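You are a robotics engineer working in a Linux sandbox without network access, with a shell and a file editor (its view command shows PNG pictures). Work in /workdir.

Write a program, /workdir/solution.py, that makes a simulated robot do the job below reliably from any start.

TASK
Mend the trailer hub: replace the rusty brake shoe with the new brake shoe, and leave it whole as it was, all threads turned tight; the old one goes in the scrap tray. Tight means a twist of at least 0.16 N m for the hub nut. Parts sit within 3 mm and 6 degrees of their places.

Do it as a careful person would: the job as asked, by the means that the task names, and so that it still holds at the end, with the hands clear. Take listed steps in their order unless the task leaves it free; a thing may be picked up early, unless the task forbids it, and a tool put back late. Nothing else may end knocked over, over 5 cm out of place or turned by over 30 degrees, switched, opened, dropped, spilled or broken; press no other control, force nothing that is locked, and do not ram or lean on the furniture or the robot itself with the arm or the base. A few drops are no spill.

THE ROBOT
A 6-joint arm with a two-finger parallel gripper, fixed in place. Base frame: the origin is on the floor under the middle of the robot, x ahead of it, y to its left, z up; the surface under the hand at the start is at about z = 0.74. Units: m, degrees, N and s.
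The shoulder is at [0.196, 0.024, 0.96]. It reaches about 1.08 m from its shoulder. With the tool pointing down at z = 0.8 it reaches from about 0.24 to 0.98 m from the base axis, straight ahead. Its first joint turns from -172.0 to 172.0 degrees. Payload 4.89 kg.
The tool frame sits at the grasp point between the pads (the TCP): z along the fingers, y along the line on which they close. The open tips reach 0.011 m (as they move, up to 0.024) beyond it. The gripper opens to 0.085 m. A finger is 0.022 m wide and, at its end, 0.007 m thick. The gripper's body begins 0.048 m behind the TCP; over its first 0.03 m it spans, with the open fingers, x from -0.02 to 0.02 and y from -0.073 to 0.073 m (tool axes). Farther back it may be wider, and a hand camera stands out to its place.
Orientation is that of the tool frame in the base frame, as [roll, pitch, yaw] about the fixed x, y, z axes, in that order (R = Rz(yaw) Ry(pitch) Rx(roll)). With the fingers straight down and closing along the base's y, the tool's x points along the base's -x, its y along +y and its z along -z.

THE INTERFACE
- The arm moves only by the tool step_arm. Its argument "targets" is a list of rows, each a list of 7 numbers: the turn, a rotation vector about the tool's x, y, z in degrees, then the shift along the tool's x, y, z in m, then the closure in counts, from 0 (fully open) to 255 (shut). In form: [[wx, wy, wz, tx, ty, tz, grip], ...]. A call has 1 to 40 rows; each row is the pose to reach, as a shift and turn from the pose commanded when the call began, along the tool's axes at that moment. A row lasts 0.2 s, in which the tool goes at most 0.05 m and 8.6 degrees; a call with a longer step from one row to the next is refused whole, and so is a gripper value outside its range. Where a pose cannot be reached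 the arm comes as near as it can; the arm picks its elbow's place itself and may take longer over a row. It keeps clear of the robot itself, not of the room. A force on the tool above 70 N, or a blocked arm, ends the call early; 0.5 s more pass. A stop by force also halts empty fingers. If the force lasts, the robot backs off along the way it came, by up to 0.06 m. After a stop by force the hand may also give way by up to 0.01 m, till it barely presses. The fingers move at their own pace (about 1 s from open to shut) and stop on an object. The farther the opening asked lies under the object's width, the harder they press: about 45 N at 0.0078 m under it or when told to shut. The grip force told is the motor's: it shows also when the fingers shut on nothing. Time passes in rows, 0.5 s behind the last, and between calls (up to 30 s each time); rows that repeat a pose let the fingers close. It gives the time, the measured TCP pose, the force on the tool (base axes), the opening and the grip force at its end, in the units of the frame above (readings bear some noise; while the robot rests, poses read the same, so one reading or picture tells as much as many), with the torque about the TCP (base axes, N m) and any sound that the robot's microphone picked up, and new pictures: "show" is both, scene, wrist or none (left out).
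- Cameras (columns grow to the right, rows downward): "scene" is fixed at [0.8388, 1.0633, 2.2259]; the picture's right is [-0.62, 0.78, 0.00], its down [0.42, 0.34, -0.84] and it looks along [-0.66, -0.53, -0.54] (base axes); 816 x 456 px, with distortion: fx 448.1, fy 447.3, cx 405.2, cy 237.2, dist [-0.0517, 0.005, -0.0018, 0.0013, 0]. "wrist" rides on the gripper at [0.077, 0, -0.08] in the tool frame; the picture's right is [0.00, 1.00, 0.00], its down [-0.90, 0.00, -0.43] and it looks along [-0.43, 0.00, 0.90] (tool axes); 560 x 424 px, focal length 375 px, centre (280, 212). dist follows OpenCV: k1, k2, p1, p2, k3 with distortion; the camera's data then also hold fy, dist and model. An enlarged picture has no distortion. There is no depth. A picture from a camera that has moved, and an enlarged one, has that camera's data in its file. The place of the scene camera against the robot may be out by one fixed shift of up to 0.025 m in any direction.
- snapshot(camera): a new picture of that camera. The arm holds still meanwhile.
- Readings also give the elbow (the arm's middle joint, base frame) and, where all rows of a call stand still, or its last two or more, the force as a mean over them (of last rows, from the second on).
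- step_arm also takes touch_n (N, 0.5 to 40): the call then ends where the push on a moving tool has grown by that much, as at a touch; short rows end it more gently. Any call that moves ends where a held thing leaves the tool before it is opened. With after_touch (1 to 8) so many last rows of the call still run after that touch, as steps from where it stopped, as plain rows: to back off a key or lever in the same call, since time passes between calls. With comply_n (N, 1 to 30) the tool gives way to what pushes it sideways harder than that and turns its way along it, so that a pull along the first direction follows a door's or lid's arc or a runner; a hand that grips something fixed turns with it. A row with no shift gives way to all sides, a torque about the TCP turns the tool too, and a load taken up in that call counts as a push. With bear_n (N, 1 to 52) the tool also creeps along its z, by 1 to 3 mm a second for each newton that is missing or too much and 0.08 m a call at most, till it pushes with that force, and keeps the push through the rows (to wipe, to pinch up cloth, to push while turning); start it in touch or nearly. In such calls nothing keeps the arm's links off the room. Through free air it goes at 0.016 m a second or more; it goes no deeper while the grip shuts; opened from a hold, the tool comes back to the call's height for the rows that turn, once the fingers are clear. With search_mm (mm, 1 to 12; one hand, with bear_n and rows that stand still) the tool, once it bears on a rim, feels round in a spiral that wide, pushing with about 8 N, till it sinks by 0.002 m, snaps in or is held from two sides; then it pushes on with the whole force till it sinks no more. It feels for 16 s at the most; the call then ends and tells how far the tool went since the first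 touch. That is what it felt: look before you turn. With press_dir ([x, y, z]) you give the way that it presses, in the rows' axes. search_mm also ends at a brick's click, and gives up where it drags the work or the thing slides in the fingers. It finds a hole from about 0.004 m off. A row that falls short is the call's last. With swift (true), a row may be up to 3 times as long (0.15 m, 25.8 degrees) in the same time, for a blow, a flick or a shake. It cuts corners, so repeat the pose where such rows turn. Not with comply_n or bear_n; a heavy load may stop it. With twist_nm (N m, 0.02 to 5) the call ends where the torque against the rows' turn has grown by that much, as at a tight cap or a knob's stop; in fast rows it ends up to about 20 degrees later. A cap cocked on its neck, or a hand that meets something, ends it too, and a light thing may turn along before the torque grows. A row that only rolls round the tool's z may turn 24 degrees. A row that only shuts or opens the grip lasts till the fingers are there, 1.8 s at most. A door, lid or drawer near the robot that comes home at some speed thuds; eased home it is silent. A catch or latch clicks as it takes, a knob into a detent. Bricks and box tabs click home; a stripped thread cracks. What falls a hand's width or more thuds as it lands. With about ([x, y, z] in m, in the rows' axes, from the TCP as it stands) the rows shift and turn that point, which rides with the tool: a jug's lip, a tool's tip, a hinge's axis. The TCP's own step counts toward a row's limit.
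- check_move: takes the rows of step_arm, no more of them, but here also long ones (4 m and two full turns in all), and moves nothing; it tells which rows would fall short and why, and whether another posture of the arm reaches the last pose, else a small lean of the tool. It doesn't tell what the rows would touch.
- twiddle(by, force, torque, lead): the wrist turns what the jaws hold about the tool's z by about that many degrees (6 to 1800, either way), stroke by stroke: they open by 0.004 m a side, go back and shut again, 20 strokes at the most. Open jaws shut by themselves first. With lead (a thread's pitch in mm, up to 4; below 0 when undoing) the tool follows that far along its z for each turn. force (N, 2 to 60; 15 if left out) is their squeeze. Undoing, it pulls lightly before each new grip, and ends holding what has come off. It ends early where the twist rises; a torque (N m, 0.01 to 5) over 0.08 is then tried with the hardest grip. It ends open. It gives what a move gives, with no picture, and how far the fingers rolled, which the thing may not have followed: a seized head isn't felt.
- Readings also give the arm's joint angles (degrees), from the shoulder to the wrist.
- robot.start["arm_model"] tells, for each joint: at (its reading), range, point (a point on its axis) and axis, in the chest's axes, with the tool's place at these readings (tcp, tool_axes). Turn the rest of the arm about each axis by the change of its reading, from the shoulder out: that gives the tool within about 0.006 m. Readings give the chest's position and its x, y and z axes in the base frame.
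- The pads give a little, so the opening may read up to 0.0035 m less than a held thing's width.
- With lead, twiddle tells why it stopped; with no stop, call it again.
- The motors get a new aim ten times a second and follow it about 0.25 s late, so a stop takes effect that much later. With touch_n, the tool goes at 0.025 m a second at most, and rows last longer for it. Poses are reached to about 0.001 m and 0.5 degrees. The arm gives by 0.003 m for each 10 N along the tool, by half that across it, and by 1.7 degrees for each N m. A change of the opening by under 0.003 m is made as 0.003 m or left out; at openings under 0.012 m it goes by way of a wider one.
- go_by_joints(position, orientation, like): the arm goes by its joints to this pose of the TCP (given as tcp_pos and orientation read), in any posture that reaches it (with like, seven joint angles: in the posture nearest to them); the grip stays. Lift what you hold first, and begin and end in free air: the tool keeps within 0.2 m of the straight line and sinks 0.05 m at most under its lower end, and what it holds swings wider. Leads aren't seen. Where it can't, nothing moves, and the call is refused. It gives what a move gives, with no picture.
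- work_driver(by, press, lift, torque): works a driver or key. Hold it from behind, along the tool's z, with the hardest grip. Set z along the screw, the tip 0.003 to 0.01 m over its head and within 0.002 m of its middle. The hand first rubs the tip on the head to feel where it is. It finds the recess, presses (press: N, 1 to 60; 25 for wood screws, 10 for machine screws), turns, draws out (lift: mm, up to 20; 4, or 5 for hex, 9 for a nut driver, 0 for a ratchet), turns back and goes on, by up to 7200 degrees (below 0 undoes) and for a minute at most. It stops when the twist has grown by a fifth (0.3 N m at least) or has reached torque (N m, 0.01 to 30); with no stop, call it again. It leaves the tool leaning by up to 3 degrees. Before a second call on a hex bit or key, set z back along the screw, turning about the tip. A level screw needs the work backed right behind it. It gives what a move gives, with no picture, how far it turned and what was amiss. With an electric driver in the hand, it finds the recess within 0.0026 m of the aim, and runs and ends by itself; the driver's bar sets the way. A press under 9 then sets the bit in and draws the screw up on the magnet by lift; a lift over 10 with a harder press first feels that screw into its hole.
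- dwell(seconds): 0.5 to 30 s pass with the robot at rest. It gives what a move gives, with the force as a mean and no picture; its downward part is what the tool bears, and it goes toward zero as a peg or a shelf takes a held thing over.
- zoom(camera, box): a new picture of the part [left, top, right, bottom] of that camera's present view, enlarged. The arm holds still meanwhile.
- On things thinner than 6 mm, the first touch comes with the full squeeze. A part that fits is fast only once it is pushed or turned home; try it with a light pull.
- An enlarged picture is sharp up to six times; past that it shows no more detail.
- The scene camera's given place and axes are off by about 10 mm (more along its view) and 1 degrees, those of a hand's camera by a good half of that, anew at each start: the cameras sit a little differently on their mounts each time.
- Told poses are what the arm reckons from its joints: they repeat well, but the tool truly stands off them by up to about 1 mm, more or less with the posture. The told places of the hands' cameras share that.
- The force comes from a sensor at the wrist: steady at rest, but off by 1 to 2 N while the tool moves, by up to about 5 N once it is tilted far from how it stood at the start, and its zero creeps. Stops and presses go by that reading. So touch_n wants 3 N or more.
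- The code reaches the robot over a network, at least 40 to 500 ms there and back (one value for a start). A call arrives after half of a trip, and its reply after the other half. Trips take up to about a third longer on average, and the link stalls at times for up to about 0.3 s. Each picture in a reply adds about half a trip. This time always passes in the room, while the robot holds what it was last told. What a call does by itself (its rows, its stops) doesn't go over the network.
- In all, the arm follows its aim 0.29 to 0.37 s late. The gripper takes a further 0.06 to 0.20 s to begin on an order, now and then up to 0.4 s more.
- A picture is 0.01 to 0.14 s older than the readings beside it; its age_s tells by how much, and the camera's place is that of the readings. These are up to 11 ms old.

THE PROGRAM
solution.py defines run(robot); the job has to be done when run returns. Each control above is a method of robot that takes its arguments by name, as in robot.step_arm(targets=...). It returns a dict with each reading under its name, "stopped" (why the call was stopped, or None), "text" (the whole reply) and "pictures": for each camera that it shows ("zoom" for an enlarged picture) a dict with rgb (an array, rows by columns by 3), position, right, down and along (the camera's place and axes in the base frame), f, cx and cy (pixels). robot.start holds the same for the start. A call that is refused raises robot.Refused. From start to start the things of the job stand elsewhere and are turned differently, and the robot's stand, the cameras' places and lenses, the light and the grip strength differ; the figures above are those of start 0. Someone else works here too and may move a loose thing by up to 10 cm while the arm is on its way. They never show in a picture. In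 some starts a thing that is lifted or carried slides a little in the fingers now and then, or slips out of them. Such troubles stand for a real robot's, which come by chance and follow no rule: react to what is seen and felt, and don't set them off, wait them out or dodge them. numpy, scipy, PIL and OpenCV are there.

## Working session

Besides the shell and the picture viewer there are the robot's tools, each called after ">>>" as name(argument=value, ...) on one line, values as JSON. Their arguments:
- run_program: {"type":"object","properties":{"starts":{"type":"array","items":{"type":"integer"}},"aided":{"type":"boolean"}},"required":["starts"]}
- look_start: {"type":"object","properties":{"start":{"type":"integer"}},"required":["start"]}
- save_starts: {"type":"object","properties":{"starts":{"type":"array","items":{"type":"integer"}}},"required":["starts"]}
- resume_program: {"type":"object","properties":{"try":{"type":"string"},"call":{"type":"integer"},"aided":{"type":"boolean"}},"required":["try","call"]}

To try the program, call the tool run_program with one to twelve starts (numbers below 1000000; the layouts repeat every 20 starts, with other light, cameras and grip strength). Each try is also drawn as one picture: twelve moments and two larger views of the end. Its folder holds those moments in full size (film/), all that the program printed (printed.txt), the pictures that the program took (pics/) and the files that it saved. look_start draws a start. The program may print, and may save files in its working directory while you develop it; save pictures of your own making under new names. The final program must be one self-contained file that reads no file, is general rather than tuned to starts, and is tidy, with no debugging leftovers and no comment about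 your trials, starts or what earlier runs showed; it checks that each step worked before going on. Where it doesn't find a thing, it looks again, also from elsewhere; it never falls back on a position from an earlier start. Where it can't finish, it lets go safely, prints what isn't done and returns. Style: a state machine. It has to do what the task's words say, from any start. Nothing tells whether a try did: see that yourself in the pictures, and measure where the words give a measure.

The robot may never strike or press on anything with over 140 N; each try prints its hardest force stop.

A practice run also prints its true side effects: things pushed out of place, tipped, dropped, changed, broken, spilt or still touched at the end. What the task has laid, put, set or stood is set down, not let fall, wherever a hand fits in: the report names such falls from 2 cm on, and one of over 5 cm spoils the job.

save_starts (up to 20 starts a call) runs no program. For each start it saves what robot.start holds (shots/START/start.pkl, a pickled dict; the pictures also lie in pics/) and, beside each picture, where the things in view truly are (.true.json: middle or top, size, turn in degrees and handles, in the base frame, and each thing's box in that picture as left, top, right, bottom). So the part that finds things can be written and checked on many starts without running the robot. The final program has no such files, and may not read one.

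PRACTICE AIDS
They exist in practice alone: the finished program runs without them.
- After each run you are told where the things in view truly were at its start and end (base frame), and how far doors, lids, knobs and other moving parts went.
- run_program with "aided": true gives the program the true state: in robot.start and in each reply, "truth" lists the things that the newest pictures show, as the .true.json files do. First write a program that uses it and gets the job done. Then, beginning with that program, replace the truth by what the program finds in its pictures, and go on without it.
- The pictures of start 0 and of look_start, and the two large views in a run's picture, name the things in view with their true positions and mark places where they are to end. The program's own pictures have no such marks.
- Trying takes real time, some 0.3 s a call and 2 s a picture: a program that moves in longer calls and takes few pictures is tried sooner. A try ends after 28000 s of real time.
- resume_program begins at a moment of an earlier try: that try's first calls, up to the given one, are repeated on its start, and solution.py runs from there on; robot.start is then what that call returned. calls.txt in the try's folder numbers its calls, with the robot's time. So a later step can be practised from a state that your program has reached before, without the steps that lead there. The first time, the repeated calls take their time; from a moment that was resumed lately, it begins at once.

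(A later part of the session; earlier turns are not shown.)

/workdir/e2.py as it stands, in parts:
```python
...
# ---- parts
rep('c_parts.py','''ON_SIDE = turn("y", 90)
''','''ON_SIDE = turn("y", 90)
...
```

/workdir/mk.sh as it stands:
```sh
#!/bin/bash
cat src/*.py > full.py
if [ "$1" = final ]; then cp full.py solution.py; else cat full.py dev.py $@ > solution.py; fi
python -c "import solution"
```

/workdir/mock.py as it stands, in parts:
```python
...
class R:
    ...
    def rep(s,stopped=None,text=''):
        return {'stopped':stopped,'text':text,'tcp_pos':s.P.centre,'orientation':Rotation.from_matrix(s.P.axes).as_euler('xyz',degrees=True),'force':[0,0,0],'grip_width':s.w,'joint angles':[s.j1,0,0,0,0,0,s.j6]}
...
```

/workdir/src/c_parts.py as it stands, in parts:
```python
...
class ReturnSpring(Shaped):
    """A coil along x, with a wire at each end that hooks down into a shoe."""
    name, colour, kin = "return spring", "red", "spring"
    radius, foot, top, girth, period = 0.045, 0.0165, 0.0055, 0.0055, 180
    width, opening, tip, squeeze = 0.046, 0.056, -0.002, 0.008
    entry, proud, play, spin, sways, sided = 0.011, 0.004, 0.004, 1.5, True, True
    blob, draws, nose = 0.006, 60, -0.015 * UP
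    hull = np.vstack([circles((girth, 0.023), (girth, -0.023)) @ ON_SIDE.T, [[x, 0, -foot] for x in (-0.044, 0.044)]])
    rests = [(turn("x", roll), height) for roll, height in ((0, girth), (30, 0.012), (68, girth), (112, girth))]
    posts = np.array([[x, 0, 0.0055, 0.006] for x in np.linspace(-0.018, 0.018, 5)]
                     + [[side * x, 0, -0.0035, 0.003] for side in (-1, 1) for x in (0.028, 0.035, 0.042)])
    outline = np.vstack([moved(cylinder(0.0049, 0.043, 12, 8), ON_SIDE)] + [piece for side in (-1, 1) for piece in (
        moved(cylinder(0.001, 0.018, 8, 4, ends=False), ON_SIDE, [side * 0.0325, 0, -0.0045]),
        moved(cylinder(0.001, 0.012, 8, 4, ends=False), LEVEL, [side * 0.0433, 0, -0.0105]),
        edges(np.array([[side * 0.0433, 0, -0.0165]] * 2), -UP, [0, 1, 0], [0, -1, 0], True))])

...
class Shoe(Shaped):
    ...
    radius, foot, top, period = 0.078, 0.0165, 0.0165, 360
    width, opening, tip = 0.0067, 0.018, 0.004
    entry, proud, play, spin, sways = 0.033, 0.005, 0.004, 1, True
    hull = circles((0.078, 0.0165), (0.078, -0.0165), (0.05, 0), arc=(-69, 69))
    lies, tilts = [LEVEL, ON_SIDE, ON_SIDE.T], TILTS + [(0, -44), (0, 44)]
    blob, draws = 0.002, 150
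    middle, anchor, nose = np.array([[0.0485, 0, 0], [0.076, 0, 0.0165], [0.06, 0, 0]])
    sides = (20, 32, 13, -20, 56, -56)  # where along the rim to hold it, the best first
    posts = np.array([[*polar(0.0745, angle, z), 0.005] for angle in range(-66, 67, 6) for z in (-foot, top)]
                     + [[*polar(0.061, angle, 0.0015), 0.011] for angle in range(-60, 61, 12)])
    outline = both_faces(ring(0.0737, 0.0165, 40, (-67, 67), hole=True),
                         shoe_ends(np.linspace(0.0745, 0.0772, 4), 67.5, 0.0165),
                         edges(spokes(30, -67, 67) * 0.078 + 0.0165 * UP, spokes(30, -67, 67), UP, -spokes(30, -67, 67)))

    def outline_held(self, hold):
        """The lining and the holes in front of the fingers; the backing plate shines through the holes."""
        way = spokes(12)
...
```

```bash
cd /workdir && sed -n 1,290p src/f_job.py
```

```text
# ---------------------------------------------------------------- the job

class State(Enum):
    NEXT = auto()
    FIND_HUB = auto()
    CALIBRATE = auto()
    SURVEY = auto()
    LOCATE = auto()
    APPROACH = auto()
    GRIP = auto()
    LOOSEN = auto()
    SET_DOWN = auto()
    INSERT = auto()
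    PRESS = auto()
    TIGHTEN = auto()
    RECOVER = auto()
    DONE = auto()


class Goal(Enum):
    HUB = "measure the hub"
    BRAKE = "measure the brake"
    FOUND = "find the {}"
    PARKED = "take off the {}"
    SCRAPPED = "scrap the {}"
    FITTED = "fit the {}"


BENCH_TOP = 0.745   # roughly; a touch on the hub gives the true level
ROUNDS = 14         # how often one step of the plan may be begun


class Job:
    """Each state is the method of its name, which returns the next state."""

    def __init__(self, robot):
        self.robot, self.arm = robot, Arm(robot)
        self.mount = np.zeros(6)
        self.hub = self.bench = None
        self.dust_cap, self.drum, self.tray = DustCap(), Drum(), Tray()
        self.old_shoe, self.new_shoe = RustyShoe(), Shoe()
        self.hub_parts = [self.dust_cap, Nut(), Washer(), Bearing(), self.drum]
        self.springs = [ReturnSpring(-1), ReturnSpring(1)]
        self.brake_parts = [SteadyCap(), SteadySpring(), *self.springs]
        self.plan = [(Goal.HUB, None), (Goal.FOUND, self.tray), (Goal.FOUND, self.new_shoe),
                     *((Goal.PARKED, part) for part in self.hub_parts), (Goal.BRAKE, None),
                     *((Goal.PARKED, part) for part in self.brake_parts),
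                     (Goal.FOUND, self.tray), (Goal.SCRAPPED, self.old_shoe), (Goal.FITTED, self.new_shoe),
                     *((Goal.FITTED, part) for part in self.brake_parts[::-1] + self.springs + self.hub_parts[::-1])]
        self.step = -1
        self.goal = self.part = self.view = self.grasp = self.hold = None
        self.rounds = self.presses = 0
        self.mirages = []

    def run(self):
        state = State.NEXT
        try:
            while state is not State.DONE:
                try:
                    state = getattr(self, state.name.lower())()
                except (Trouble, self.robot.Refused) as trouble:
                    print(f"{self.describe(self.goal, self.part)}: {trouble}")
                    self.count_round()
                    state = State.RECOVER
            print("The hub has its new shoe and is whole again; the rusty shoe is in the scrap tray.")
        except GiveUp as reason:
            print(f"Giving up: {reason}. Not done:", "; ".join(self.describe(*step) for step in self.plan[self.step:]))
        self.withdraw()

    @staticmethod
    def describe(goal, part):
        return goal.value.format(part and part.name)

    def count_round(self):
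        self.rounds += 1
        if self.rounds > ROUNDS:
            raise GiveUp("too many attempts")

    def first_state(self):
        return {Goal.HUB: State.FIND_HUB, Goal.BRAKE: State.SURVEY}.get(self.goal, State.LOCATE)

    # ---- moving and looking

    @property
    def facing(self):
        return self.hub.yaw + 90

    def move(self, tool, gap=None):
        arm = self.arm
        opening = arm.opening if gap is None else gap
        turned = Rotation.from_matrix(arm.aim.axes.T @ tool.axes).magnitude()
        if span(arm.aim.centre, tool.centre) < 0.008 and turned < 0.15 and opening < arm.opening + 0.003:
            places = [tool.centre]
        else:
            places = self.bench.route(arm.aim, tool, max(opening, arm.opening), self.part, self.hold)
        arm.go(places, tool.axes, gap=gap)

    def look(self):
        self.view = View(self.robot.snapshot(camera="wrist")["pictures"]["wrist"], self.mount)
        return self.view

    def look_from(self, place, yaw):
        """A picture from this place or from one nearer to the robot; None where there is none."""
        for inward in (0, 0.04, 0.08, 0.14):
            tool = self.bench.over(Pose(place + polar(inward, heading(self.arm.base - place)), down(yaw)))
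            if self.arm.reaches(tool):
                self.move(tool, FULL_OPENING)
                return self.look()
        return None

    def lookouts(self, part):
        """Places and yaws to look for a part from: over where it should be, then all over the pan."""
        last = self.hub.point([*part.spot, 0])
        if part.pose is not None:
            last = part.pose.point(part.middle)
            height = max(self.bench.level + (0.19 if span(last, self.hub.centre) < 0.09 else 0.135), last[2] + 0.04 + part.radius)
            yield at_height(last, height), part.side
            for spin in (0, 90, -90):
                yield at_height(last + polar(0.03, self.facing + spin), height + 0.04), self.facing + spin
        tour = [(u, 0.11, 90) for u in (-0.33, -0.17, 0, 0.17, 0.33)] + [(-0.08, -0.08, 180), (0.08, -0.08, 0)]
        tour += [(u, 0.24, 90) for u in (-0.2, 0.1, 0.35)]
        for u, v, yaw in sorted(tour, key=lambda stop: span(self.hub.point([*stop[:2], 0]), last) + (stop[1] > 0.2)):
            yield self.hub.point([u, v, 0.23]), self.hub.yaw + yaw

    def recognise(self, view, part):
        """Looks for a part in a picture: on its seat, where it was left, then anywhere."""
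        if part.pose is not None:
            if part.seat is not None and part.off_seat(part.pose) < 0.04:
                pose = part.fit([view], part.seat, 0.001, spin=part.spin)
                if pose.match > 0.5 and part.sits(pose):
                    part.pose, part.seated = Pose(part.seat.centre, pose.axes), True
                    return True
            pose = part.fit([view], part.pose, 0.002, spin=3)
            if not part.seated and pose.match > 0.65 and span(pose.centre, part.pose.centre) < 0.005:
                part.pose = pose
                return True
        poses = [pose for pose in self.bench.search(view, part, self.mirages) if pose.match > 0.7]
        if poses:
            part.pose, part.seated, part.side = part.face_up(poses[0]), False, yaw_of(self.arm.aim.axes)
        return bool(poses)

    def sight(self, part):
        for _ in range(2):
            for place, yaw in list(self.lookouts(part)):
                view = self.look_from(place, yaw)
                if view is not None and self.recognise(view, part):
                    return
            self.mirages = []
        raise GiveUp(f"the {part.name} is nowhere to be seen")

    # ---- states that measure

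    def next(self):
        self.step += 1
        if self.step == len(self.plan):
            return State.DONE
        self.goal, self.part = self.plan[self.step]
        self.rounds = self.presses = 0
        self.mirages = []
        return self.first_state()

    def find_hub(self):
        """Swings the hand round the robot, high up and looking outward, till it sees the hub."""
        arm = self.arm
        first = heading(arm.aim.centre - arm.base)
        for swing in np.array([0, 35, -35, 70, -70, 105, -105]) * (1 if first < 0 else -1):
            here = arm.aim.centre - arm.base
            arc = [arm.base + polar(np.hypot(*here[:2]), bearing, here[2]) for bearing in np.linspace(heading(here), first + swing, 4)]
            way = arc + [at_height(arm.base + polar(0.5, first + swing), BENCH_TOP + 0.42)], down(first + swing + 180, -12)
            if not arm.can_go(*way):
                continue
            arm.go(*way, gap=FULL_OPENING)
            poses = search(self.look(), Hub(), [BENCH_TOP], lambda points, _: abs(span(points, arm.base) - 0.7) < 0.3)
            if poses and poses[0].score > 0.33:
                self.hub = upright(at_height(poses[0].centre, BENCH_TOP), heading(arm.base - poses[0].centre) - 90)
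                return State.CALIBRATE
        raise Trouble("it is nowhere to be seen")

    def sight_face(self):
        """A picture with the drum's face in it, turned by the quarter that puts its y nearest to the hub's."""
        view, drum = self.look(), self.drum
        faces = search(view, drum, [BENCH_TOP + drum.home[2] - drum.foot], lambda points, _: span(points, self.hub.centre) < 0.11)
        if not faces or faces[0].score < 0.36:
            return view, None
        return view, Pose(faces[0].centre, faces[0].axes @ turn("z", 90 * round(wrap(self.hub.yaw - faces[0].yaw) / 90)))

    def calibrate(self):
        """Finds the hub's place and the camera's from the bolt holes, and feels for the level."""
        arm, drum, cap = self.arm, self.drum, self.dust_cap
        arm.go([self.hub.point([0, 0.06, 0.3])], down(self.facing))
        _, face = self.sight_face()
        if face is None:
            raise Trouble("that was not the hub")
        self.hub, sightings = upright(at_height(face.centre, BENCH_TOP), face.yaw), []
        for yaw, v, height in ((90, 0, 0.28), (200, 0, 0.28), (200, 0, 0.2), (90, -0.05, 0.22), (90, 0, 0.2), (-10, 0, 0.2), (-10, 0, 0.28)):
            tool = Pose(self.hub.point([0, v, height]), down(self.hub.yaw + yaw))
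            if arm.can_roll(tool) and arm.can_go([tool.centre], tool.axes):
                arm.go([tool.centre], tool.axes)
                view, face = self.sight_face()
                for hole in BOLT_HOLES if face else ():
                    found = fit([view], "light", ring(0.0056, 0, 24, hole=True), upright(face.point(hole)), 0.0008)
                    sightings += [(view, hole, view.project(found.centre))] * int(found.match > 0.95)
        if len(sightings) < 10:
            raise Trouble("too few bolt holes are in sight")
        _, face, _ = calibrate(sightings, self.hub.shifted(drum.home[2] * UP))
        top = at_height(face.centre, BENCH_TOP + cap.home[2] + cap.top + tip_reach(0.01))
        arm.go([top + 0.025 * UP], down(self.facing), gap=0.01)
        if not arm.feel(top - 0.02 * UP):
            raise Trouble("the dust cap is not there")
        level = BENCH_TOP + arm.pose.centre[2] - top[2]
        arm.rise(0.03)
        mount, face, error = calibrate(sightings, face.shifted((level - BENCH_TOP) * UP))
        if error > 0.8:
            raise Trouble("the pictures of the hub do not agree")
        self.mount, self.hub = mount, upright(at_height(face.centre, level), face.yaw)
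        things = [part.mount(self.hub, self.facing, self.facing) for part in self.hub_parts]
        self.bench = Bench(self.hub, things + [self.tray, self.new_shoe], drum)
        return State.NEXT

    def survey(self):
        """Finds the rusty side of the open brake, and the brake's frame from its two steady caps."""
        caps, rust = [], []
        for half in (0, 180):
            side = self.hub.carry(upright([0, 0, 0], half))
            view = self.look_from(side.point([0, 0, 0.185 + 0.01 * self.rounds]), side.yaw)
            if view is None:
                raise Trouble("the brake cannot be looked at")
            caps.append(SteadyCap().fit([view], side.carry(upright(SteadyCap.home)), 0.0015))
            rust.append(self.old_shoe.fit([view], side.carry(upright(Shoe.home)), 0.001, spin=1).match)
        if max(rust) < min(rust) + 0.25 or min(cap.match for cap in caps) < 0.6:
            raise Trouble("the brake does not look as it should")
        rusty, sound = caps if rust[0] > rust[1] else caps[::-1]
        yaw = heading(rusty.centre - sound.centre)
        brake = upright(at_height(rusty.centre, self.bench.level) - polar(SteadyCap.home[0], yaw), yaw)
        opposite = upright(brake.centre, yaw + 180)
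        shoe_pose = self.new_shoe.pose
        for part in [*self.brake_parts, self.old_shoe, self.new_shoe]:
            part.mount(brake, self.facing, yaw)
        self.new_shoe.pose, self.new_shoe.side, self.new_shoe.seated = shoe_pose, self.facing, False
        self.bench.things += [*self.brake_parts, self.old_shoe, Block().mount(brake, 0, 0)]
        self.bench.things += [kind().mount(opposite, 0, 0) for kind in (Shoe, SteadyCap, SteadySpring, Block)]
        return State.NEXT

    def locate(self):
        """Finds the part, and sees whether the step is done."""
        self.count_round()
        self.sight(self.part)
        return self.verdict()

    def verdict(self):
        part = self.part
        if self.goal is Goal.FOUND:
            return State.NEXT
        if self.goal is Goal.PARKED:
            return State.NEXT if not part.seated and self.bench.is_aside(part) else State.APPROACH
        if self.goal is Goal.SCRAPPED:
            return State.NEXT if not part.seated and self.is_scrapped() else State.APPROACH
        if part.seated and (part.fast or not (part.press or isinstance(part, Nut))):
            return State.NEXT
        return State.PRESS if part.seated and part.press and self.presses < 2 else State.APPROACH

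    def is_scrapped(self):
        view, tray = self.view, self.tray
        if tray.fit([view], tray.pose, 0.001).match < 0.6:
            self.sight(tray)
        self.view = view
        hull = tray.pose.local(self.part.pose.point(self.part.hull))
        return (abs(hull[:, :2]) < tray.half[:2]).all() and self.part.slant(self.part.pose.axes) < 10

    # ---- states that handle a part

    def choose_grasp(self):
        part, posts = self.part, self.bench.posts(self.part)
        wanted = part.hand if part.seated else part.side

        def cost(grasp):
            room = 1 if part.seated else hand_room(grasp.tool, grasp.opening, posts)
            slant = part.righting(grasp.tool.relate(part.pose))[0][1]
            return grasp.cost + abs(wrap(yaw_of(grasp.tool.axes) - wanted)) / 180 + 800 * max(0, 0.006 - room) + slant / 30

        grasps = part.grasps(part.pose)
        grasps += [grasp.leaned(lean) for grasp in grasps for lean in (-20, 20)]
        for grasp in sorted(grasps, key=cost):
            if self.arm.reaches(grasp.tool):
                return grasp
        raise GiveUp(f"the {part.name} is out of reach")

    def measure(self, views):
```

```bash
cd /workdir && sed -n 290,540p src/f_job.py; cat dev.py
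```

```text
    def measure(self, views):
        """The pose that the views bear out best; where it is in doubt, every view is searched for others."""
        part = self.part

        def settle(guess, source):
            free = part.fit(views, triangulate(views, part, guess, source), 0.0015, 0.002, 3, 4, rounds=28)
            flat = part.fit(views, self.bench.rest_near(part, free), 0.001, spin=2)
            return Pose(flat.centre, flat.axes, flat.match, flat.score / 0.88) if flat.score > 0.88 * free.score else free

        poses = [settle(part.pose, views[0])]
        if poses[0].match < 0.85 or part.slant(poses[0].axes) > 0.1:
            poses += [settle(guess, view) for view in views for guess in self.bench.search(view, part, self.mirages)[:4]
                      if guess.match > 0.55]
        return max(poses, key=lambda pose: pose.score)

    def approach(self):
        """Measures a loose part from near by and from two sides."""
        part, views = self.part, [self.view]
        self.grasp = self.choose_grasp()
        if part.seated:
            return State.GRIP
        near = Pose(self.grasp.tool.centre + 0.045 * UP, down(yaw_of(self.grasp.tool.axes)))
        asides = (self.bench.over(Pose(near.centre, turn("z", spin) @ near.axes)) for spin in (60, -60))
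        aside = next(filter(self.arm.reaches, sorted(asides, key=lambda tool: tool.centre[2])), None)
        for tool in filter(None, (aside, self.bench.over(near))):
            self.move(tool, FULL_OPENING)
            views.append(self.look())
        pose = self.measure(views)
        matches = [part.fit([view], pose, 0.0003, rounds=2).match for view in views]
        if min(max(matches[:-1]), matches[-1]) < 0.45:
            self.mirages.append(np.r_[part.pose.point(part.anchor), 0.006])
            part.pose = Pose(at_height(part.pose.centre, self.bench.level + part.foot), part.pose.axes)
            raise Trouble("it is not where it seemed to be")
        part.pose, part.side = part.face_up(pose), yaw_of(self.grasp.tool.axes)
        if part.sits(pose) and abs(pose.centre[2] - part.seat.centre[2]) < 0.002 and part.slant(pose.axes) < 4:
            part.seated = True
            return self.verdict()
        self.grasp = self.choose_grasp()
        return State.GRIP

    def grip(self):
        part, arm, tool = self.part, self.arm, self.grasp.tool
        back = -tool.axes[:, 2]
        clear = ((part.pose.point(part.hull) - tool.point(tip_reach(self.grasp.width) * UP)) @ back).max()
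        self.move(tool.shifted((np.clip(clear, 0.005, 0.04) + 0.01) * back), self.grasp.opening)
        arm.feel(tool.centre, way=back)
        short = (arm.pose.centre - tool.centre) @ back
        if short > 0.004:
            raise Trouble("the fingers met something on their way")
        tool = tool.shifted(short * back)
        arm.close(self.grasp.width, part.squeeze)
        self.hold = tool.relate(part.pose)
        return State.LOOSEN

    def loosen(self):
        """Draws the part straight off its pin, if it is on one."""
        part, arm = self.part, self.arm
        part.seated = part.fast = False
        if part.off_seat(part.pose) < 0.006:
            if isinstance(part, Nut):
                self.unscrew()
            elif part.press:
                arm.rise(0.012, pace=0.001)
            height = arm.aim.carry(self.hold).centre[2] - part.seat.centre[2]
            arm.rise(max(part.entry + 0.008 - height, 0.002), pace=0.012)
            if isinstance(part, RustyShoe):
                arm.go([arm.aim.centre + 0.012 * UP, arm.aim.centre + self.way_out], pace=0.02)
        else:
            arm.rise(0.015, pace=0.008)
        return State.INSERT if self.goal is Goal.FITTED and self.grasp.fits else State.SET_DOWN

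    def unscrew(self):
        """Turns the nut stroke by stroke, till a light pull lifts it."""
        nut, arm = self.part, self.arm
        for _ in range(12):
            back = nut.period * np.floor((arm.roll_limit - 1 - arm.roll) / nut.period)
            if back > 0:
                arm.least_width = None
                arm.spin(-back, gap=nut.opening)
                arm.close(nut.width, nut.squeeze)
            stroke = nut.period * np.floor((arm.roll_limit - 1 + arm.roll) / nut.period)
            arm.spin(stroke, nut.pitch * stroke / 360)
            before = arm.pose.centre[2]
            arm.push(-0.004)
            if arm.pose.centre[2] > before + 0.0025:
                return
            arm.push(0.004)
        arm.least_width = None
        raise Trouble("it does not come off")

    @property
    def way_out(self):
        """The shift that takes a shoe from over its pin out of the brake."""
        return 0.085 * self.part.seat.axes[:, 0] + 0.012 * UP

    def carry(self, tool):
        """Moves the held part; a shoe goes low round the brake rather than over the axle."""
        if isinstance(self.part, Shoe):
            for place in self.bench.round_hub(self.arm.aim.centre, tool.centre):
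                if self.arm.reaches(Pose(place, tool.axes)):
                    self.move(Pose(place, tool.axes))
        self.move(tool)

    def tool_for(self, pose):
        """The tool's pose that puts the held part at this one."""
        axes = pose.axes @ self.hold.axes.T
        return Pose(pose.centre - axes @ self.hold.centre, axes)

    def scrap_berths(self):
        tray, shoe = self.tray.pose, self.part
        place = at_height(tray.centre, self.bench.level + Tray.floor + shoe.foot) + polar(0.01, heading(self.arm.base - tray.centre))
        tools = [self.tool_for(upright(place - polar(0.0485, yaw), yaw)) for yaw in (tray.yaw, tray.yaw + 180)]
        return sorted(tools, key=lambda tool: abs(wrap(yaw_of(tool.axes) - self.facing)))

    def choose_berth(self, blocked):
        berths = self.bench.berths(self.part, self.hold, self.grasp.opening)
        if self.goal is Goal.SCRAPPED and blocked is None and self.part.slant(down(0) @ self.hold.axes) < 25:
            berths = chain(self.scrap_berths(), berths)
        for tool in islice((tool for tool in berths if blocked is None or span(tool.centre, blocked) > 0.08), 150):
            if self.arm.reaches(tool):
                return tool
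        raise GiveUp(f"there is no room for the {self.part.name}")

    def set_down(self):
        """Lowers the part till it rests; if it meets something too early, tries another place."""
        part, arm, blocked = self.part, self.arm, None
        while True:
            tool = self.choose_berth(blocked)
            self.carry(tool.shifted(0.035 * UP))
            arm.feel(tool.centre - 0.01 * UP)
            if blocked is not None or arm.pose.centre[2] < tool.centre[2] + 0.009:
                break
            blocked = tool.centre
            arm.rise(0.03)
        self.let_go(self.bench.rest_near(part, tool.carry(self.hold)), yaw_of(tool.axes))
        return State.LOCATE

    def let_go(self, pose, side):
        self.part.pose, self.part.side, self.hold = pose, side, None
        self.arm.release(self.grasp.opening, 0.04)

    def seat_tool(self):
        """The tool's pose with the held part on its seat, turned as near to the usual yaw as its shape allows."""
        part = self.part
        spin = wrap(part.hand - yaw_of(self.tool_for(part.seat).axes))
        if part.period:
            spin = part.period * round(spin / part.period)
        tool = self.tool_for(Pose(part.seat.centre, turn("z", spin) @ part.seat.axes))
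        if np.hypot(*tool.axes[:2, 2]) > np.sin(np.radians(7)):
            raise Trouble("it hangs askew in the fingers")
        return tool

    def gauge(self):
        """Sees how the part sits in the fingers."""
        part, tool = self.part, self.arm.pose
        expected = tool.carry(self.hold)
        sight = [self.look()], part.colour, part.outline_held(self.hold)
        pose = fit(*sight, expected, 0.001, spin=float(part.sways))
        if part.sways:
            free = fit(*sight, pose, 0.001, 0.001, 1, 3, rounds=24)
            pose = pose if pose.score > 0.93 * free.score else free
        slid = np.linalg.norm(pose.point(part.nose) - expected.point(part.nose))
        if pose.match < 0.35 or slid > (0.005 if part.sways else 0.0015) or abs(self.arm.opening - self.grasp.width) > 0.003:
            raise Trouble("it has slid in the fingers")
        self.hold = tool.relate(pose if part.sways else expected.shifted(0.6 * (pose.centre - expected.centre)))

    def insert(self):
        """Lowers the part onto its seat; where it catches, follows the side push or feels round."""
        part, arm = self.part, self.arm
        above = self.seat_tool().shifted((part.entry + 0.012) * UP)
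        if isinstance(part, Shoe):
            self.carry(above.shifted(self.way_out))
            arm.go([above.centre + 0.012 * UP, above.centre], pace=0.02)
        self.move(above)
        self.gauge()
        tool = self.seat_tool()
        self.move(tool.shifted((part.entry + 0.008) * UP))
        free, aside = arm.force, np.zeros(3)

        def height():
            return arm.pose.centre[2] - tool.centre[2]

        for attempt in range(10):
            arm.feel(tool.centre + aside - 0.004 * UP)
            if height() > part.proud:
                arm.push(0.0025)
            on_pin = attempt >= 4 and height() < min(part.entry - 0.006, 0.02)
            if height() <= part.proud or on_pin:
                break
            push = arm.force - free
            if push[2] > 3:
                side = np.hypot(*push[:2])
                aside = aside + 0.0007 * at_height(push, 0) / side if side > 1.2 else polar(0.001 + 0.00015 * attempt, 137 * attempt)
                arm.rise(0.007)
        else:
            raise Trouble("it does not go onto its seat")
        if isinstance(part, Nut):
            return State.TIGHTEN
        self.let_go(part.seat, part.gaze)
        return State.PRESS if part.press else State.LOCATE

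    def press(self):
        """Presses the part home with the fingertips."""
        part, arm = self.part, self.arm
        self.presses += 1
        top = part.seat.centre + (part.top + tip_reach(part.press)) * UP - polar(part.ahead, part.hand)
        self.move(Pose(top + 0.016 * UP, down(part.hand)), part.press)
        if arm.feel(top - 0.003 * UP) and arm.pose.centre[2] < top[2] + 0.009:
            arm.sounds = ""
            for depth in (0.011, 0.007):
                arm.push(depth)
                if "snap" in arm.sounds:
                    break
            part.fast = "snap" in arm.sounds if part.clicks else arm.pose.centre[2] < top[2] + 0.0012
        arm.go([top + 0.025 * UP], pace=0.01)
        return State.LOCATE

    def tighten(self):
        nut, arm = self.part, self.arm
        tool = self.seat_tool()
        nut.fast = arm.screw(nut.pitch, nut.torque) and arm.pose.centre[2] < tool.centre[2] + 0.0045
        self.let_go(nut.seat, nut.gaze)
        return State.LOCATE

    def recover(self):
        """Gets the hand clear; what it still holds is set down, to be taken anew."""
        part, arm = self.part, self.arm
        if arm.holding:
            arm.rise(0.02, pace=0.01)
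            return State.SET_DOWN
        if self.hold is not None:
            fallen = arm.pose.carry(self.hold)
            part.pose = Pose(at_height(fallen.centre, self.bench.level + part.foot), fallen.axes)
            part.side, self.hold = yaw_of(arm.aim.axes), None
        arm.release(max(arm.opening, self.grasp.opening if self.grasp else 0), 0.04)
        return self.first_state()

    def withdraw(self):
        """Sets down what the hand still holds, and lifts the hand clear."""
        arm = self.arm
        for move in (lambda: arm.holding and arm.feel(at_height(arm.aim.centre, self.bench.level)),
                     lambda: arm.release(min(arm.opening + 0.012, FULL_OPENING), 0.1)):
            try:
                move()
            except (Trouble, self.robot.Refused) as trouble:
                print(f"While withdrawing: {trouble}")


def run(robot):
    Job(robot).run()


# ================================================================ practice only
import pickle, sys, time, traceback, base64
class Spy:
    def __init__(s,r): s.r=r; s.start=r.start; s.Refused=r.Refused; s.n=0; s.t=0; s.truth=[]; s.k=0; s.job=None; s.state=''
    def __getattr__(s,name):
        def call(**k):
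            s.n+=1; x=getattr(s.r,name)(**k); s.t=x.get('t',s.t); j=s.job
            if name=='snapshot':
                s.truth=x.get('truth') or []; p=dict(x['pictures']['wrist']); p['rgb']=cv2.imencode('.jpg',p['rgb'][:,:,::-1],[1,96,cv2.IMWRITE_JPEG_SAMPLING_FACTOR,cv2.IMWRITE_JPEG_SAMPLING_FACTOR_444])[1]
                st=lambda P:None if P is None else (P.centre,P.axes)
                pickle.dump((p,{k:v for k,v in j.arm.now.items() if k not in('pictures','truth')},s.truth,dict(mount=j.mount,hub=st(j.hub),hold=st(j.hold),seat=st(j.part and j.part.seat),pose=st(j.part and j.part.pose))),open(f"v{s.k:03d}_{s.state}_{(j.part.name if j.part else '').replace(' ','-')}.pkl",'wb')); s.k+=1
            elif name!='check_move':
                h=[l for l in x['text'].split('\n') if l.startswith('heard')]; st=x['stopped'] or ''
                if h or (st and 'as much as' not in st) or name=='twiddle' or np.linalg.norm(x['force'])>25 and s.state!='PRESS': print(f'      [{s.n}]',name,h,st[:70],'F',x['force'],'w',x['grip_width'],'at',mm(j.hub.local(np.array(x['tcp_pos']))) if j.hub else '')
                if s.state=='INSERT' and ('touch_n' in k or sys._getframe(2).f_code.co_name=='push'): L=sys._getframe(3).f_locals; print('      in',mm(np.array(x['tcp_pos'])-L['tool'].centre,1),np.round(x['force']-L['free'],1))
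            elif 'every row is in reach' not in x['text']: print('      unreachable',mm(j.hub.local(j.arm.aim.point(k['targets'][-1][3:6]))) if j.hub else '',x['text'][:90].replace('\n',' '))
            return x
        return call
def mm(v,d=0): return '('+' '.join(f'{x*1000:.{d}f}' for x in v)+')'
OFF={'brake drum':[0,0,-.012],'return spring':[0,0,-.005],'new brake shoe':[.0485,0,0],'rusty brake shoe':[.0485,0,0]}
def versus(spy,part,pose):
    c=pose.point(OFF.get(part.name,[0,0,0])); o=[o for o in spy.truth if o['name']==part.name.replace('new ','') and 'centre' in o]
    if not o: return 'no truth'
    o=min(o,key=lambda o:np.linalg.norm(o['centre']-c)); return f"err{mm(c-o['centre'])} true tilt {o['tilt']}"
_fit=fit; FITS=[]
def fit(views,colour,outline,pose,*a,**k):
    p=_fit(views,colour,outline,pose,*a,**k)
    if sys._getframe(2).f_code.co_name in('recognise','approach','survey','is_scrapped') or sys._getframe(1).f_code.co_name=='gauge': FITS.append(f'{p.match:.2f}/{p.score:.2f}d{np.linalg.norm(p.centre-pose.centre)*1000:.1f}t{p.tilt:.0f}')
    return p
_search=search
def search(view,part,levels,possible):
    R=_search(view,part,levels,possible); FITS.append('S['+' '.join(f'{p.match:.2f}/{p.score:.2f}' for p in R[:5:4])+']'); return R
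_calibrate=calibrate
def calibrate(s,g):
    R=_calibrate(s,g); FITS.append(f'n{len(s)} rms{R[2]:.2f} mount{mm(R[0][:3],1)}{np.degrees(R[0][3:]).round(2)}'); return R
def instrument(spy,J):
    for st in State:
        n=st.name.lower()
        if not hasattr(Job,n): continue
        def w(f,st):
            def g():
                spy.state=st.name; k=spy.k; FITS.clear()
                try: return f()
                finally:
                    p=J.part
                    if st is State.NEXT:
                        print(f'#{J.step} {J.describe(J.goal,p)} t={spy.t:.0f} call={spy.n}')
                        D={k:v for k,v in J.__dict__.items() if k not in('robot','arm','view') and not callable(v)}; A={k:v for k,v in J.arm.__dict__.items() if k not in('robot','now')}
                        try: open(f'ck{J.step:02d}_{spy.n}.ck','wb').write(dumps((D,A)))
                        except Exception as e: print('no checkpoint',e)
                    elif st in(State.LOCATE,State.APPROACH) and p.pose is not None and (FITS): print(f'  {st.name} v{k}',*FITS,'seated' if p.seated else mm(J.hub.local(p.pose.point(p.nose)))+f' tilt {p.pose.tilt:.0f}',versus(spy,p,p.pose))
                    elif st is State.CALIBRATE: print('  CAL',*FITS,'level %.4f'%J.hub.centre[2],versus(spy,J.drum,J.hub.shifted(.0825*UP)))
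                    elif st is State.GRIP: print(f'  GRIP w={J.arm.opening} yaw {wrap(yaw_of(J.grasp.tool.axes)-J.hub.yaw):.0f} cost {J.grasp.cost:.1f} fits {J.grasp.fits}')
                    elif st in(State.PRESS,State.TIGHTEN): print(' ',st.name,'fast',p.fast)
                    elif FITS or st in(State.SET_DOWN,State.RECOVER): print(f'  {st.name} v{k}',*FITS,mm(J.hub.local(J.arm.pose.centre)) if J.hub else '')
            return g
        setattr(J,n,w(getattr(J,n),st))
def dumps(x):
    import io
    class P(pickle.Pickler):
        def persistent_id(s,o): return ('c',o.__name__) if isinstance(o,type) and globals().get(o.__name__) is o and o.__module__==Job.__module__ else ('g',o.name) if isinstance(o,Goal) else None
    b=io.BytesIO(); P(b).dump(x); return b.getvalue()
def loads(b):
    import io
    class U(pickle.Unpickler):
        def persistent_load(s,i): return globals()[i[1]] if i[0]=='c' else Goal[i[1]]
    return U(io.BytesIO(b)).load()
CHECKPOINT=None
def prepare(J,spy): pass
def run(robot):
    spy=Spy(robot)
    if CHECKPOINT:
        D,A=loads(base64.b64decode(CHECKPOINT)); spy.start={**robot.start,'arm_model':{'point':[[0,0,0]],'tcp':[0,0,0],'axis':[[0,0,1]]*2,'range':[[0,175]]*7},'chest position':np.zeros(3)}
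    J=spy.job=Job(spy)
    if CHECKPOINT: J.__dict__.update(D); J.arm.__dict__.update(A); J.step-=1
    instrument(spy,J); prepare(J,spy)
    try: J.run()
    except Exception: print(traceback.format_exc())
    print('END t',spy.t,'calls',spy.n)
```

```bash
cd /workdir && cat mock.py; echo ------; cat mock2.py; echo -----; cat u0.py; echo ----; cat ed.py pk.py w3.py w7.py; ls; ls runs
```

```text
import sys,pickle,glob,time
G={}; exec(compile(''.join(open(f).read() for f in sorted(glob.glob('src/*.py'))),'full.py','exec'),G); globals().update(G)
open('full.py','w').write(''.join(open(f).read() for f in sorted(glob.glob('src/*.py'))))
class R:
    class Refused(Exception): pass
    def __init__(s,n):
        s.start=pickle.load(open(f'shots/{n}/start.pkl','rb')); s.P=Pose(np.array(s.start['tcp_pos']),Rotation.from_euler('xyz',s.start['orientation'],degrees=True).as_matrix())
        s.t=0; s.calls=0; s.w=FULL_OPENING; s.j6=s.start['joint angles'][6]; s.j1=s.start['joint angles'][0]; s.turned=0; s.pics=0; s.room=1
    def rep(s,stopped=None,text=''):
        return {'stopped':stopped,'text':text,'tcp_pos':s.P.centre,'orientation':Rotation.from_matrix(s.P.axes).as_euler('xyz',degrees=True),'force':[0,0,0],'grip_width':s.w,'joint angles':[s.j1,0,0,0,0,0,s.j6]}
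    def step_arm(s,targets,touch_n=None):
        s.calls+=1; P0=s.P; prev=P0; st=sys._getframe(3).f_code.co_name if sys._getframe(2).f_code.co_name!='x' else ''
        assert 1<=len(targets)<=40
        for r in targets:
            P=P0.carry(Pose(np.array(r[3:6]),Rotation.from_rotvec(r[:3],degrees=True).as_matrix())); d=prev.relate(P); rv=Rotation.from_matrix(d.axes).as_rotvec(degrees=True)
            assert np.linalg.norm(d.centre)<=.05 and (np.linalg.norm(rv)<=8.6 or np.linalg.norm(rv[:2])<.01 and abs(rv[2])<=24),(d,rv)
            j1=J.arm.posture(P)[0]; s.j6+=wrap(j1-s.j1)-wrap(yaw_of(P.axes)-yaw_of(prev.axes)); s.j1=j1; assert abs(s.j6)<175.5,s.j6
            w=FULL_OPENING*(1-r[6]/255)
            if J.grasp and s.state in('GRIP','LOOSEN','INSERT','SET_DOWN'): w=max(w,J.grasp.width)
            s.t+=.2+abs(w-s.w)*10; s.w=w; prev=P
            if J.bench and not touch_n and s.state not in('PRESS','LOOSEN'):
                room=hand_room(P,w,J.bench.posts(J.part))
                if room<s.room: s.room=room
        s.t+=.8; s.P=prev
        if touch_n and s.state!='GRIP':
            s.P=prev.shifted({'CALIBRATE':.02,'SET_DOWN':.01,'INSERT':.004,'PRESS':.003}[s.state]*UP); return s.rep('changed by as much as was asked')
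        if s.state=='PRESS': return s.rep(None,'heard: snap')
        return s.rep()
    def check_move(s,targets):
        s.calls+=1; s.t+=.3; P=s.P.point(targets[-1][3:6]); return {'text':'every row is in reach' if span(P,J.arm.base)<.9 else 'no'}
    def twiddle(s,**k): s.t+=60; s.w=.045; return s.rep('rose to the torque')
    def snapshot(s,camera):
        s.pics+=1; s.t+=.5; p=dict(s.start['pictures']['wrist']); p['position']=s.P.point([.077,0,-.08]); A=s.P.axes
        p['right'],p['down'],p['along']=A@[0,1,0],A@[-.9,0,-.43],A@[-.43,0,.9]; return {'pictures':{'wrist':p}}
HUB=upright([.665,-.283,.745],45)
def fit_(views,colour,outline,pose,*a,**k):
    ok=not(colour=='rust' and r.state=='SURVEY' and abs(wrap(pose.yaw-45))<90); return Pose(pose.centre,pose.axes,1.*ok,1.*ok)
def search_(view,part,levels,possible):
    possible(view.position+view.rays(np.array([[100.,100],[200,200]]))*.2,levels[0])
    p={None:HUB.carry(upright([0,0,.0825])),'brake drum':HUB.carry(upright([0,0,.0825])),'scrap tray':HUB.carry(upright([.335,.075,.015])),'new brake shoe':HUB.carry(upright(np.array([.19,.06,.0165])-polar(.0485,SY),SY))}[part.name]; p.match=p.score=1; return [p]
SY=float(sys.argv[1]) if len(sys.argv)>1 else 200
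G['fit']=fit_; G['search']=search_; G['calibrate']=lambda s,g:(np.zeros(6),g,.2)
r=R(1); J=Job(r)
for st in State:
    n=st.name.lower()
    if hasattr(Job,n):
        def w(f,st):
            def g(self):
                r.state=st.name; r.room=1; t=time.time(); x=f(self)
                if st.name in('SET_DOWN','INSERT','GRIP') or r.room<.006 or time.time()-t>.5: print(f'{r.t:5.0f} {st.name:9} {self.part and self.part.name}',HUB.local(r.P.centre).round(3),'yaw %.0f room %.3f cpu %.1f'%(wrap(yaw_of(r.P.axes)-45),r.room,time.time()-t))
                return x
            return g
        setattr(Job,n,w(getattr(Job,n),st))
J.run(); print(r.t,r.calls,r.pics)
------
import sys,pickle,glob,time
G={'__name__':'builtins'}; exec(compile(open('/workdir/solution.py').read(),'solution.py','exec'),G); globals().update(G)
#.write(''.join(open(f).read() for f in sorted(glob.glob('src/*.py'))))
class R:
    class Refused(Exception): pass
    def __init__(s,n):
        s.start=pickle.load(open(f'shots/{n}/start.pkl','rb')); s.P=Pose(np.array(s.start['tcp_pos']),Rotation.from_euler('xyz',s.start['orientation'],degrees=True).as_matrix())
        s.t=0; s.calls=0; s.w=FULL_OPENING; s.j6=s.start['joint angles'][6]; s.j1=s.start['joint angles'][0]; s.turned=0; s.pics=0; s.room=1
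    def rep(s,stopped=None,text=''):
        return {'t':s.t,'stopped':stopped,'text':text,'tcp_pos':s.P.centre,'orientation':Rotation.from_matrix(s.P.axes).as_euler('xyz',degrees=True),'force':[0,0,0],'grip_width':s.w,'joint angles':[s.j1,0,0,0,0,0,s.j6]}
    def step_arm(s,targets,touch_n=None):
        s.calls+=1; P0=s.P; prev=P0
        assert 1<=len(targets)<=40
        for r in targets:
            P=P0.carry(Pose(np.array(r[3:6]),Rotation.from_rotvec(r[:3],degrees=True).as_matrix())); d=prev.relate(P); rv=Rotation.from_matrix(d.axes).as_rotvec(degrees=True)
            assert np.linalg.norm(d.centre)<=.05 and (np.linalg.norm(rv)<=8.6 or np.linalg.norm(rv[:2])<.01 and abs(rv[2])<=24),(d,rv)
            j1=J.arm.posture(P)[0]; s.j6+=wrap(j1-s.j1)-wrap(yaw_of(P.axes)-yaw_of(prev.axes)); s.j1=j1; assert abs(s.j6)<175.5,s.j6
            w=FULL_OPENING*(1-r[6]/255)
            if J.grasp and s.state in('GRIP','LOOSEN','INSERT','SET_DOWN'): w=max(w,J.grasp.width)
            s.t+=.2+abs(w-s.w)*10; s.w=w; prev=P
            if J.bench and not touch_n and s.state not in('PRESS','LOOSEN'):
                room=hand_room(P,w,J.bench.posts(J.part))
                if room<s.room: s.room=room
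        s.t+=.8; s.P=prev
        if touch_n and s.state!='GRIP':
            s.P=prev.shifted({'CALIBRATE':.02,'SET_DOWN':.01,'INSERT':.004,'PRESS':.003}[s.state]*UP); return s.rep('changed by as much as was asked')
        if s.state=='PRESS': return s.rep(None,'heard: snap')
        return s.rep()
    def check_move(s,targets):
        s.calls+=1; s.t+=.3; P=s.P.point(targets[-1][3:6]); return {'t':s.t,'text':'every row is in reach' if span(P,J.arm.base)<.9 else 'no'}
    def twiddle(s,**k): s.t+=60; s.w=.045; return s.rep('rose to the torque')
    def snapshot(s,camera):
        s.pics+=1; s.t+=.5; p=dict(s.start['pictures']['wrist']); p['position']=s.P.point([.077,0,-.08]); A=s.P.axes
        p['right'],p['down'],p['along']=A@[0,1,0],A@[-.9,0,-.43],A@[-.43,0,.9]; return {'pictures':{'wrist':p}}
HUB=upright([.665,-.283,.745],45)
def fit_(views,colour,outline,pose,*a,**k):
    ok=not(colour=='rust' and r.state=='SURVEY' and abs(wrap(pose.yaw-45))<90); return Pose(pose.centre,pose.axes,1.*ok,1.*ok)
def search_(view,part,levels,possible):
    possible(view.position+view.rays(np.array([[100.,100],[200,200]]))*.2,levels[0])
    p={None:HUB.carry(upright([0,0,.0825])),'brake drum':HUB.carry(upright([0,0,.0825])),'scrap tray':HUB.carry(upright([.335,.075,.015])),'new brake shoe':HUB.carry(upright(np.array([.19,.06,.0165])-polar(.0485,SY),SY))}[part.name]; p.match=p.score=1; return [p]
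SY=float(sys.argv[1]) if len(sys.argv)>1 else 200
G['_fit']=fit_; G['_search']=search_; G['_calibrate']=lambda s,g:(np.zeros(6),g,.2)
r=R(1); import os; os.makedirs('/tmp/mk',exist_ok=True); os.chdir('/tmp/mk')
def prep(j,spy):
    global J; J=j; R.state=property(lambda s:spy.state)
G['prepare']=prep; G['run'](r)
-----
import pickle,glob,time,json
exec(''.join(open(f).read() for f in sorted(glob.glob('src/*.py'))))
def loadf(f,mount=None):
    r=pickle.load(open(f,'rb')); p,l,t=r[:3]; x=r[3] if len(r)>3 else {}
    if p['rgb'].ndim<3: p['rgb']=cv2.imdecode(p['rgb'],1)[:,:,::-1].copy()
    v=View(p,x.get('mount',np.zeros(6)) if mount is None else mount); v.truth=t; v.now=l; v.name=f
    for k in('hub','hold','seat','pose'): setattr(v,k,Pose(*x[k]) if x.get(k) else None)
    v.tool=Pose(np.array(l['tcp_pos']),Rotation.from_euler('xyz',l['orientation'],degrees=True).as_matrix())
    return v
def load(d,pat,mount=None): return [loadf(f,mount) for f in sorted(glob.glob(f'runs/{d}/v*{pat}.pkl'))]
def tru(v,name,near=None):
    near=v.now['tcp_pos'] if near is None else near
    o=[o for o in v.truth if o['name']==name]
    return min(o,key=lambda o:np.linalg.norm(np.array(o['centre'])-near)) if o else None
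def pic(v,sc=1):
    im=cv2.resize(v.picture['rgb'][:,:,::-1],None,fx=sc,fy=sc,interpolation=cv2.INTER_CUBIC)
    if hasattr(v,'name'): cv2.putText(im,v.name[5:-4].replace('_start',' '),(4,16),0,.55,(0,255,255),1,16)
    return im
def draw(v,o,p,sc=1,im=None):
    if im is None: im=pic(v,sc)
    ray=p.local(v.position)-o[:,:3]
    a,b=(ray*o[:,6:9]).sum(1)>0,(ray*o[:,9:12]).sum(1)>0; live=np.where(o[:,12]>0,a^b,a&b)
    for q in (v.project(p.point(o[live,:3]))+.5)*sc-.5: cv2.circle(im,(int(q[0]*16),int(q[1]*16)),20,(0,255,0),-1,16,4)
    return im
def sheet(ims,cols,name='m.png',sc=1):
    ims=[cv2.resize(i,None,fx=sc,fy=sc,interpolation=cv2.INTER_AREA) for i in ims]
    while len(ims)%cols: ims.append(ims[0]*0)
    cv2.imwrite(name,np.vstack([np.hstack(ims[i:i+cols]) for i in range(0,len(ims),cols)]))
def mm(v,d=0): return '('+' '.join(f'{x*1000:.{d}f}' for x in v)+')'
----
def rep(f,a,b):
    s=open('src/'+f).read(); assert s.count(a)==1,(f,a,s.count(a)); open('src/'+f,'w').write(s.replace(a,b))
def between(f,a,b,new):
    s=open('src/'+f).read(); i=s.index(a); j=s.index(b,i); open('src/'+f,'w').write(s[:i]+new+s[j:])
import sys
from u0 import *
sheet([pic(loadf(f)) for f in sys.argv[3:]],int(sys.argv[1]),sc=float(sys.argv[2]))
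from u0 import *
class Hub(Part):
    colour="light"; foot=Drum.home[2]; radius=0.086
    grain,blob,anchor=0.004,0.015,0.065*UP
    outline=np.vstack([ring(0.0639,0,48),ring(0.0237,0.065,24)])
h=Hub(); V=[]
for run in('032_start105','032_start115','032_start108','032_start100'): V+=load(run,'FIND_HUB_')
for n in range(100,140):
    s=pickle.load(open(f'shots/{n}/start.pkl','rb')); v=View(s['pictures']['wrist']); v.name=f'shot/{n}            '
    v.truth=[o for f in glob.glob(f'shots/{n}/pics/*.true.json') for o in json.load(open(f))['things']]; v.now=s; V.append(v)
base=np.array([.06,0,0])
for v in V:
    o=tru(v,'brake drum'); c=np.array(o['centre'])+.012*UP if o else np.zeros(3); px=v.project(c)
    t=time.time(); R=search(v,h,[.745],lambda p,l:abs(span(p,base)-.7)<.3)
    vis=30<px[0]<530 and 30<px[1]<390
    far=[r for r in R if span(r.centre,c)>.04]
    print(v.name[5:22],'VIS' if vis else '   ',px.round(0),[(round(float(span(r.centre,c)),3),round(float(r.match),2),round(float(r.score),2)) for r in R[:1]+far[:1]],'%.1fs'%(time.time()-t))
from u0 import *
d=Drum(); ims=[]
V=load('035_start115','CALIBRATE_')[:6]
c=np.array(tru(V[0],'brake drum')['centre'])+.012*UP
f=search(V[0],d,[.745+.032],lambda p,l:span(p,c)<.06)[0]; face=upright(at_height(f.centre,.8275),f.yaw); print(mm(face.centre-c))
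for v in V[1:]:
    seen=d.fit([v],face,.005,.006,1,rounds=24)
    holes=[fit([v],'light',ring(.0056,0,24,hole=True),upright(seen.point(h)),.0005) for h in BOLT_HOLES]
    print(mm(seen.centre-face.centre),round(seen.match,2),[round(h.match,2) for h in holes]); ims.append(draw(v,d.outline,seen))
sheet(ims,5,sc=.65)
s=pickle.load(open('shots/100/start.pkl','rb')); print(s['joint angles'],s['tcp_pos'],s['arm_model'],s['chest position'])
arm.py
arm_dbg.py
collect.py
dev.py
e0.py
e1.py
e2.py
ed.py
full.py
lib.py
m.png
m0.png
mk.sh
mock.py
mock2.py
mont.py
mounts.pkl
o1.txt
o2.txt
ortho.py
pics
pk.py
runs
sheet.png
sheet.py
sheet2.png
sheet2.py
shots
solution.py
src
src_032
src_035
start0
t1.py
t10.py
t2.py
t3.py
t4.py
t5.py
t6.py
t7.py
t8.py
t9.py
u0.py
u1.py
u2.py
u3.py
w1.py
w2.py
w3.py
w4.py
w5.py
w6.py
w7.py
x1.py
002_start0
003_start0
004_start0
005_start0
006_start0
007_start0
008_start0
009_start0
010_start0
011_start0
012_start0
013_start0
014_start0
015_start0
016_start0
017_start0
018_start0
019_start0
020_start0
021_start0
022_start0
023_start0
024_start0
025_start0
026_start0
027_start0
028_start1
029_start1
029_start14
030_start0
031_start0
032_start100
032_start105
032_start108
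032_start115
032_start116
032_start117
035_start100
035_start102
035_start103
035_start105
035_start107
035_start108
035_start111
035_start113
035_start114
035_start115
035_start118
035_start136
036_start100
```

```bash
cd /workdir && python - <<'E'
from ed import *
rep('c_parts.py',"[[x, 0, -foot] for x in (-0.044, 0.044)]","[[x, 0, -0.0165] for x in (-0.044, 0.044)]")
rep('c_parts.py',"for z in (-foot, top)]","for z in (-0.0165, 0.0165)]")
E
./mk.sh && python mock.py 2>&1 | tail -60; ls runs/036_start100 | head
```

```text
   53 GRIP      dust cap [0.   0.   0.15] yaw 90 room 0.006 cpu 0.0
   67 SET_DOWN  dust cap [-0.245  0.115  0.089] yaw 90 room 0.037 cpu 0.1
   79 GRIP      hub nut [0.   0.   0.15] yaw 90 room 0.003 cpu 0.0
  101 SET_DOWN  hub nut [-0.033  0.142  0.066] yaw 90 room 0.015 cpu 0.2
  112 GRIP      thrust washer [0.    0.    0.141] yaw 90 room 0.001 cpu 0.0
  122 SET_DOWN  thrust washer [0.033 0.142 0.063] yaw 90 room 0.016 cpu 0.1
  133 GRIP      small bearing [0.    0.    0.131] yaw 90 room 0.001 cpu 0.0
  146 SET_DOWN  small bearing [-0.16   0.138  0.068] yaw 90 room 0.011 cpu 0.1
  157 GRIP      brake drum [0.  0.  0.1] yaw 90 room 0.005 cpu 0.0
  169 SET_DOWN  brake drum [-0.26  -0.045  0.108] yaw 90 room 0.073 cpu 0.1
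  191 GRIP      steady cap [-0.057  0.     0.087] yaw -180 room 0.000 cpu 0.1
  203 SET_DOWN  steady cap [-0.144  0.06   0.065] yaw -180 room 0.023 cpu 0.1
  214 GRIP      steady spring [-0.057  0.     0.075] yaw -180 room 0.000 cpu 0.1
  223 SET_DOWN  steady spring [-0.13   0.015  0.067] yaw -180 room 0.010 cpu 0.1
  238 GRIP      return spring [-0.     0.041  0.073] yaw 90 room 0.003 cpu 0.2
  248 SET_DOWN  return spring [0.077 0.077 0.077] yaw 45 room 0.005 cpu 0.2
  264 GRIP      return spring [ 0.    -0.041  0.073] yaw 90 room -0.004 cpu 0.2
  274 SET_DOWN  return spring [-0.077  0.077  0.077] yaw 135 room 0.005 cpu 0.2
  295 GRIP      rusty brake shoe [-0.07   0.025  0.074] yaw 70 room -0.011 cpu 0.2
  312 SET_DOWN  rusty brake shoe [0.307 0.107 0.088] yaw 70 room 0.012 cpu 0.3
  327 APPROACH  new brake shoe [0.179 0.029 0.089] yaw 130 room 0.049 cpu 0.9
  332 GRIP      new brake shoe [0.183 0.023 0.044] yaw 130 room 0.035 cpu 0.0
  352 INSERT    new brake shoe [-0.07  -0.025  0.114] yaw 110 room -0.011 cpu 0.3
  367 APPROACH  return spring [-0.077  0.077  0.082] yaw 135 room 0.013 cpu 0.6
  372 GRIP      return spring [-0.088  0.088  0.037] yaw 135 room 0.003 cpu 0.0
  382 INSERT    return spring [ 0.    -0.041  0.113] yaw 90 room -0.004 cpu 0.1
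  400 APPROACH  return spring [0.077 0.077 0.082] yaw 45 room 0.013 cpu 0.5
  405 GRIP      return spring [0.088 0.088 0.037] yaw 45 room 0.003 cpu 0.0
  416 INSERT    return spring [-0.     0.041  0.113] yaw 90 room 0.005 cpu 0.1
  431 APPROACH  steady spring [-0.13   0.015  0.072] yaw -180 room 0.013 cpu 1.4
  437 GRIP      steady spring [-0.144  0.015  0.027] yaw -180 room 0.010 cpu 0.0
  446 INSERT    steady spring [-0.057  0.     0.115] yaw -180 room 0.000 cpu 0.1
  460 APPROACH  steady cap [-0.144  0.06   0.07 ] yaw -180 room 0.019 cpu 1.4
  465 GRIP      steady cap [-0.156  0.06   0.025] yaw -180 room 0.023 cpu 0.0
  474 INSERT    steady cap [-0.057  0.     0.127] yaw -180 room 0.001 cpu 0.1
  505 GRIP      brake drum [-0.26  -0.049  0.068] yaw 90 room 0.081 cpu 0.0
  520 INSERT    brake drum [0.   0.   0.14] yaw 90 room 0.005 cpu 0.1
  534 APPROACH  small bearing [-0.16   0.138  0.073] yaw 90 room 0.015 cpu 1.3
  539 GRIP      small bearing [-0.16   0.148  0.028] yaw 90 room 0.011 cpu 0.0
  550 INSERT    small bearing [0.    0.    0.171] yaw 90 room 0.003 cpu 0.1
  571 APPROACH  thrust washer [0.033 0.142 0.068] yaw 90 room 0.016 cpu 1.4
  576 GRIP      thrust washer [0.033 0.152 0.023] yaw 90 room 0.016 cpu 0.1
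  587 INSERT    thrust washer [0.    0.    0.181] yaw 90 room 0.003 cpu 0.1
  600 APPROACH  hub nut [-0.033  0.142  0.071] yaw 90 room 0.016 cpu 0.7
  606 GRIP      hub nut [-0.033  0.157  0.026] yaw 90 room 0.031 cpu 0.1
  615 INSERT    hub nut [0.   0.   0.15] yaw 90 room 0.011 cpu 0.1
  676 TIGHTEN   hub nut [0.   0.   0.19] yaw 90 room 0.005 cpu 0.0
  690 APPROACH  dust cap [-0.245  0.115  0.094] yaw 90 room 0.095 cpu 1.3
  696 GRIP      dust cap [-0.245  0.102  0.049] yaw 90 room 0.085 cpu 0.0
  707 INSERT    dust cap [0.   0.   0.19] yaw 90 room 0.016 cpu 0.1
The hub has its new shoe and is whole again; the rusty shoe is in the scrap tray.
719.4244313725537 365 86
calls.txt
film
film.png
pics
printed.txt
solution.py
```

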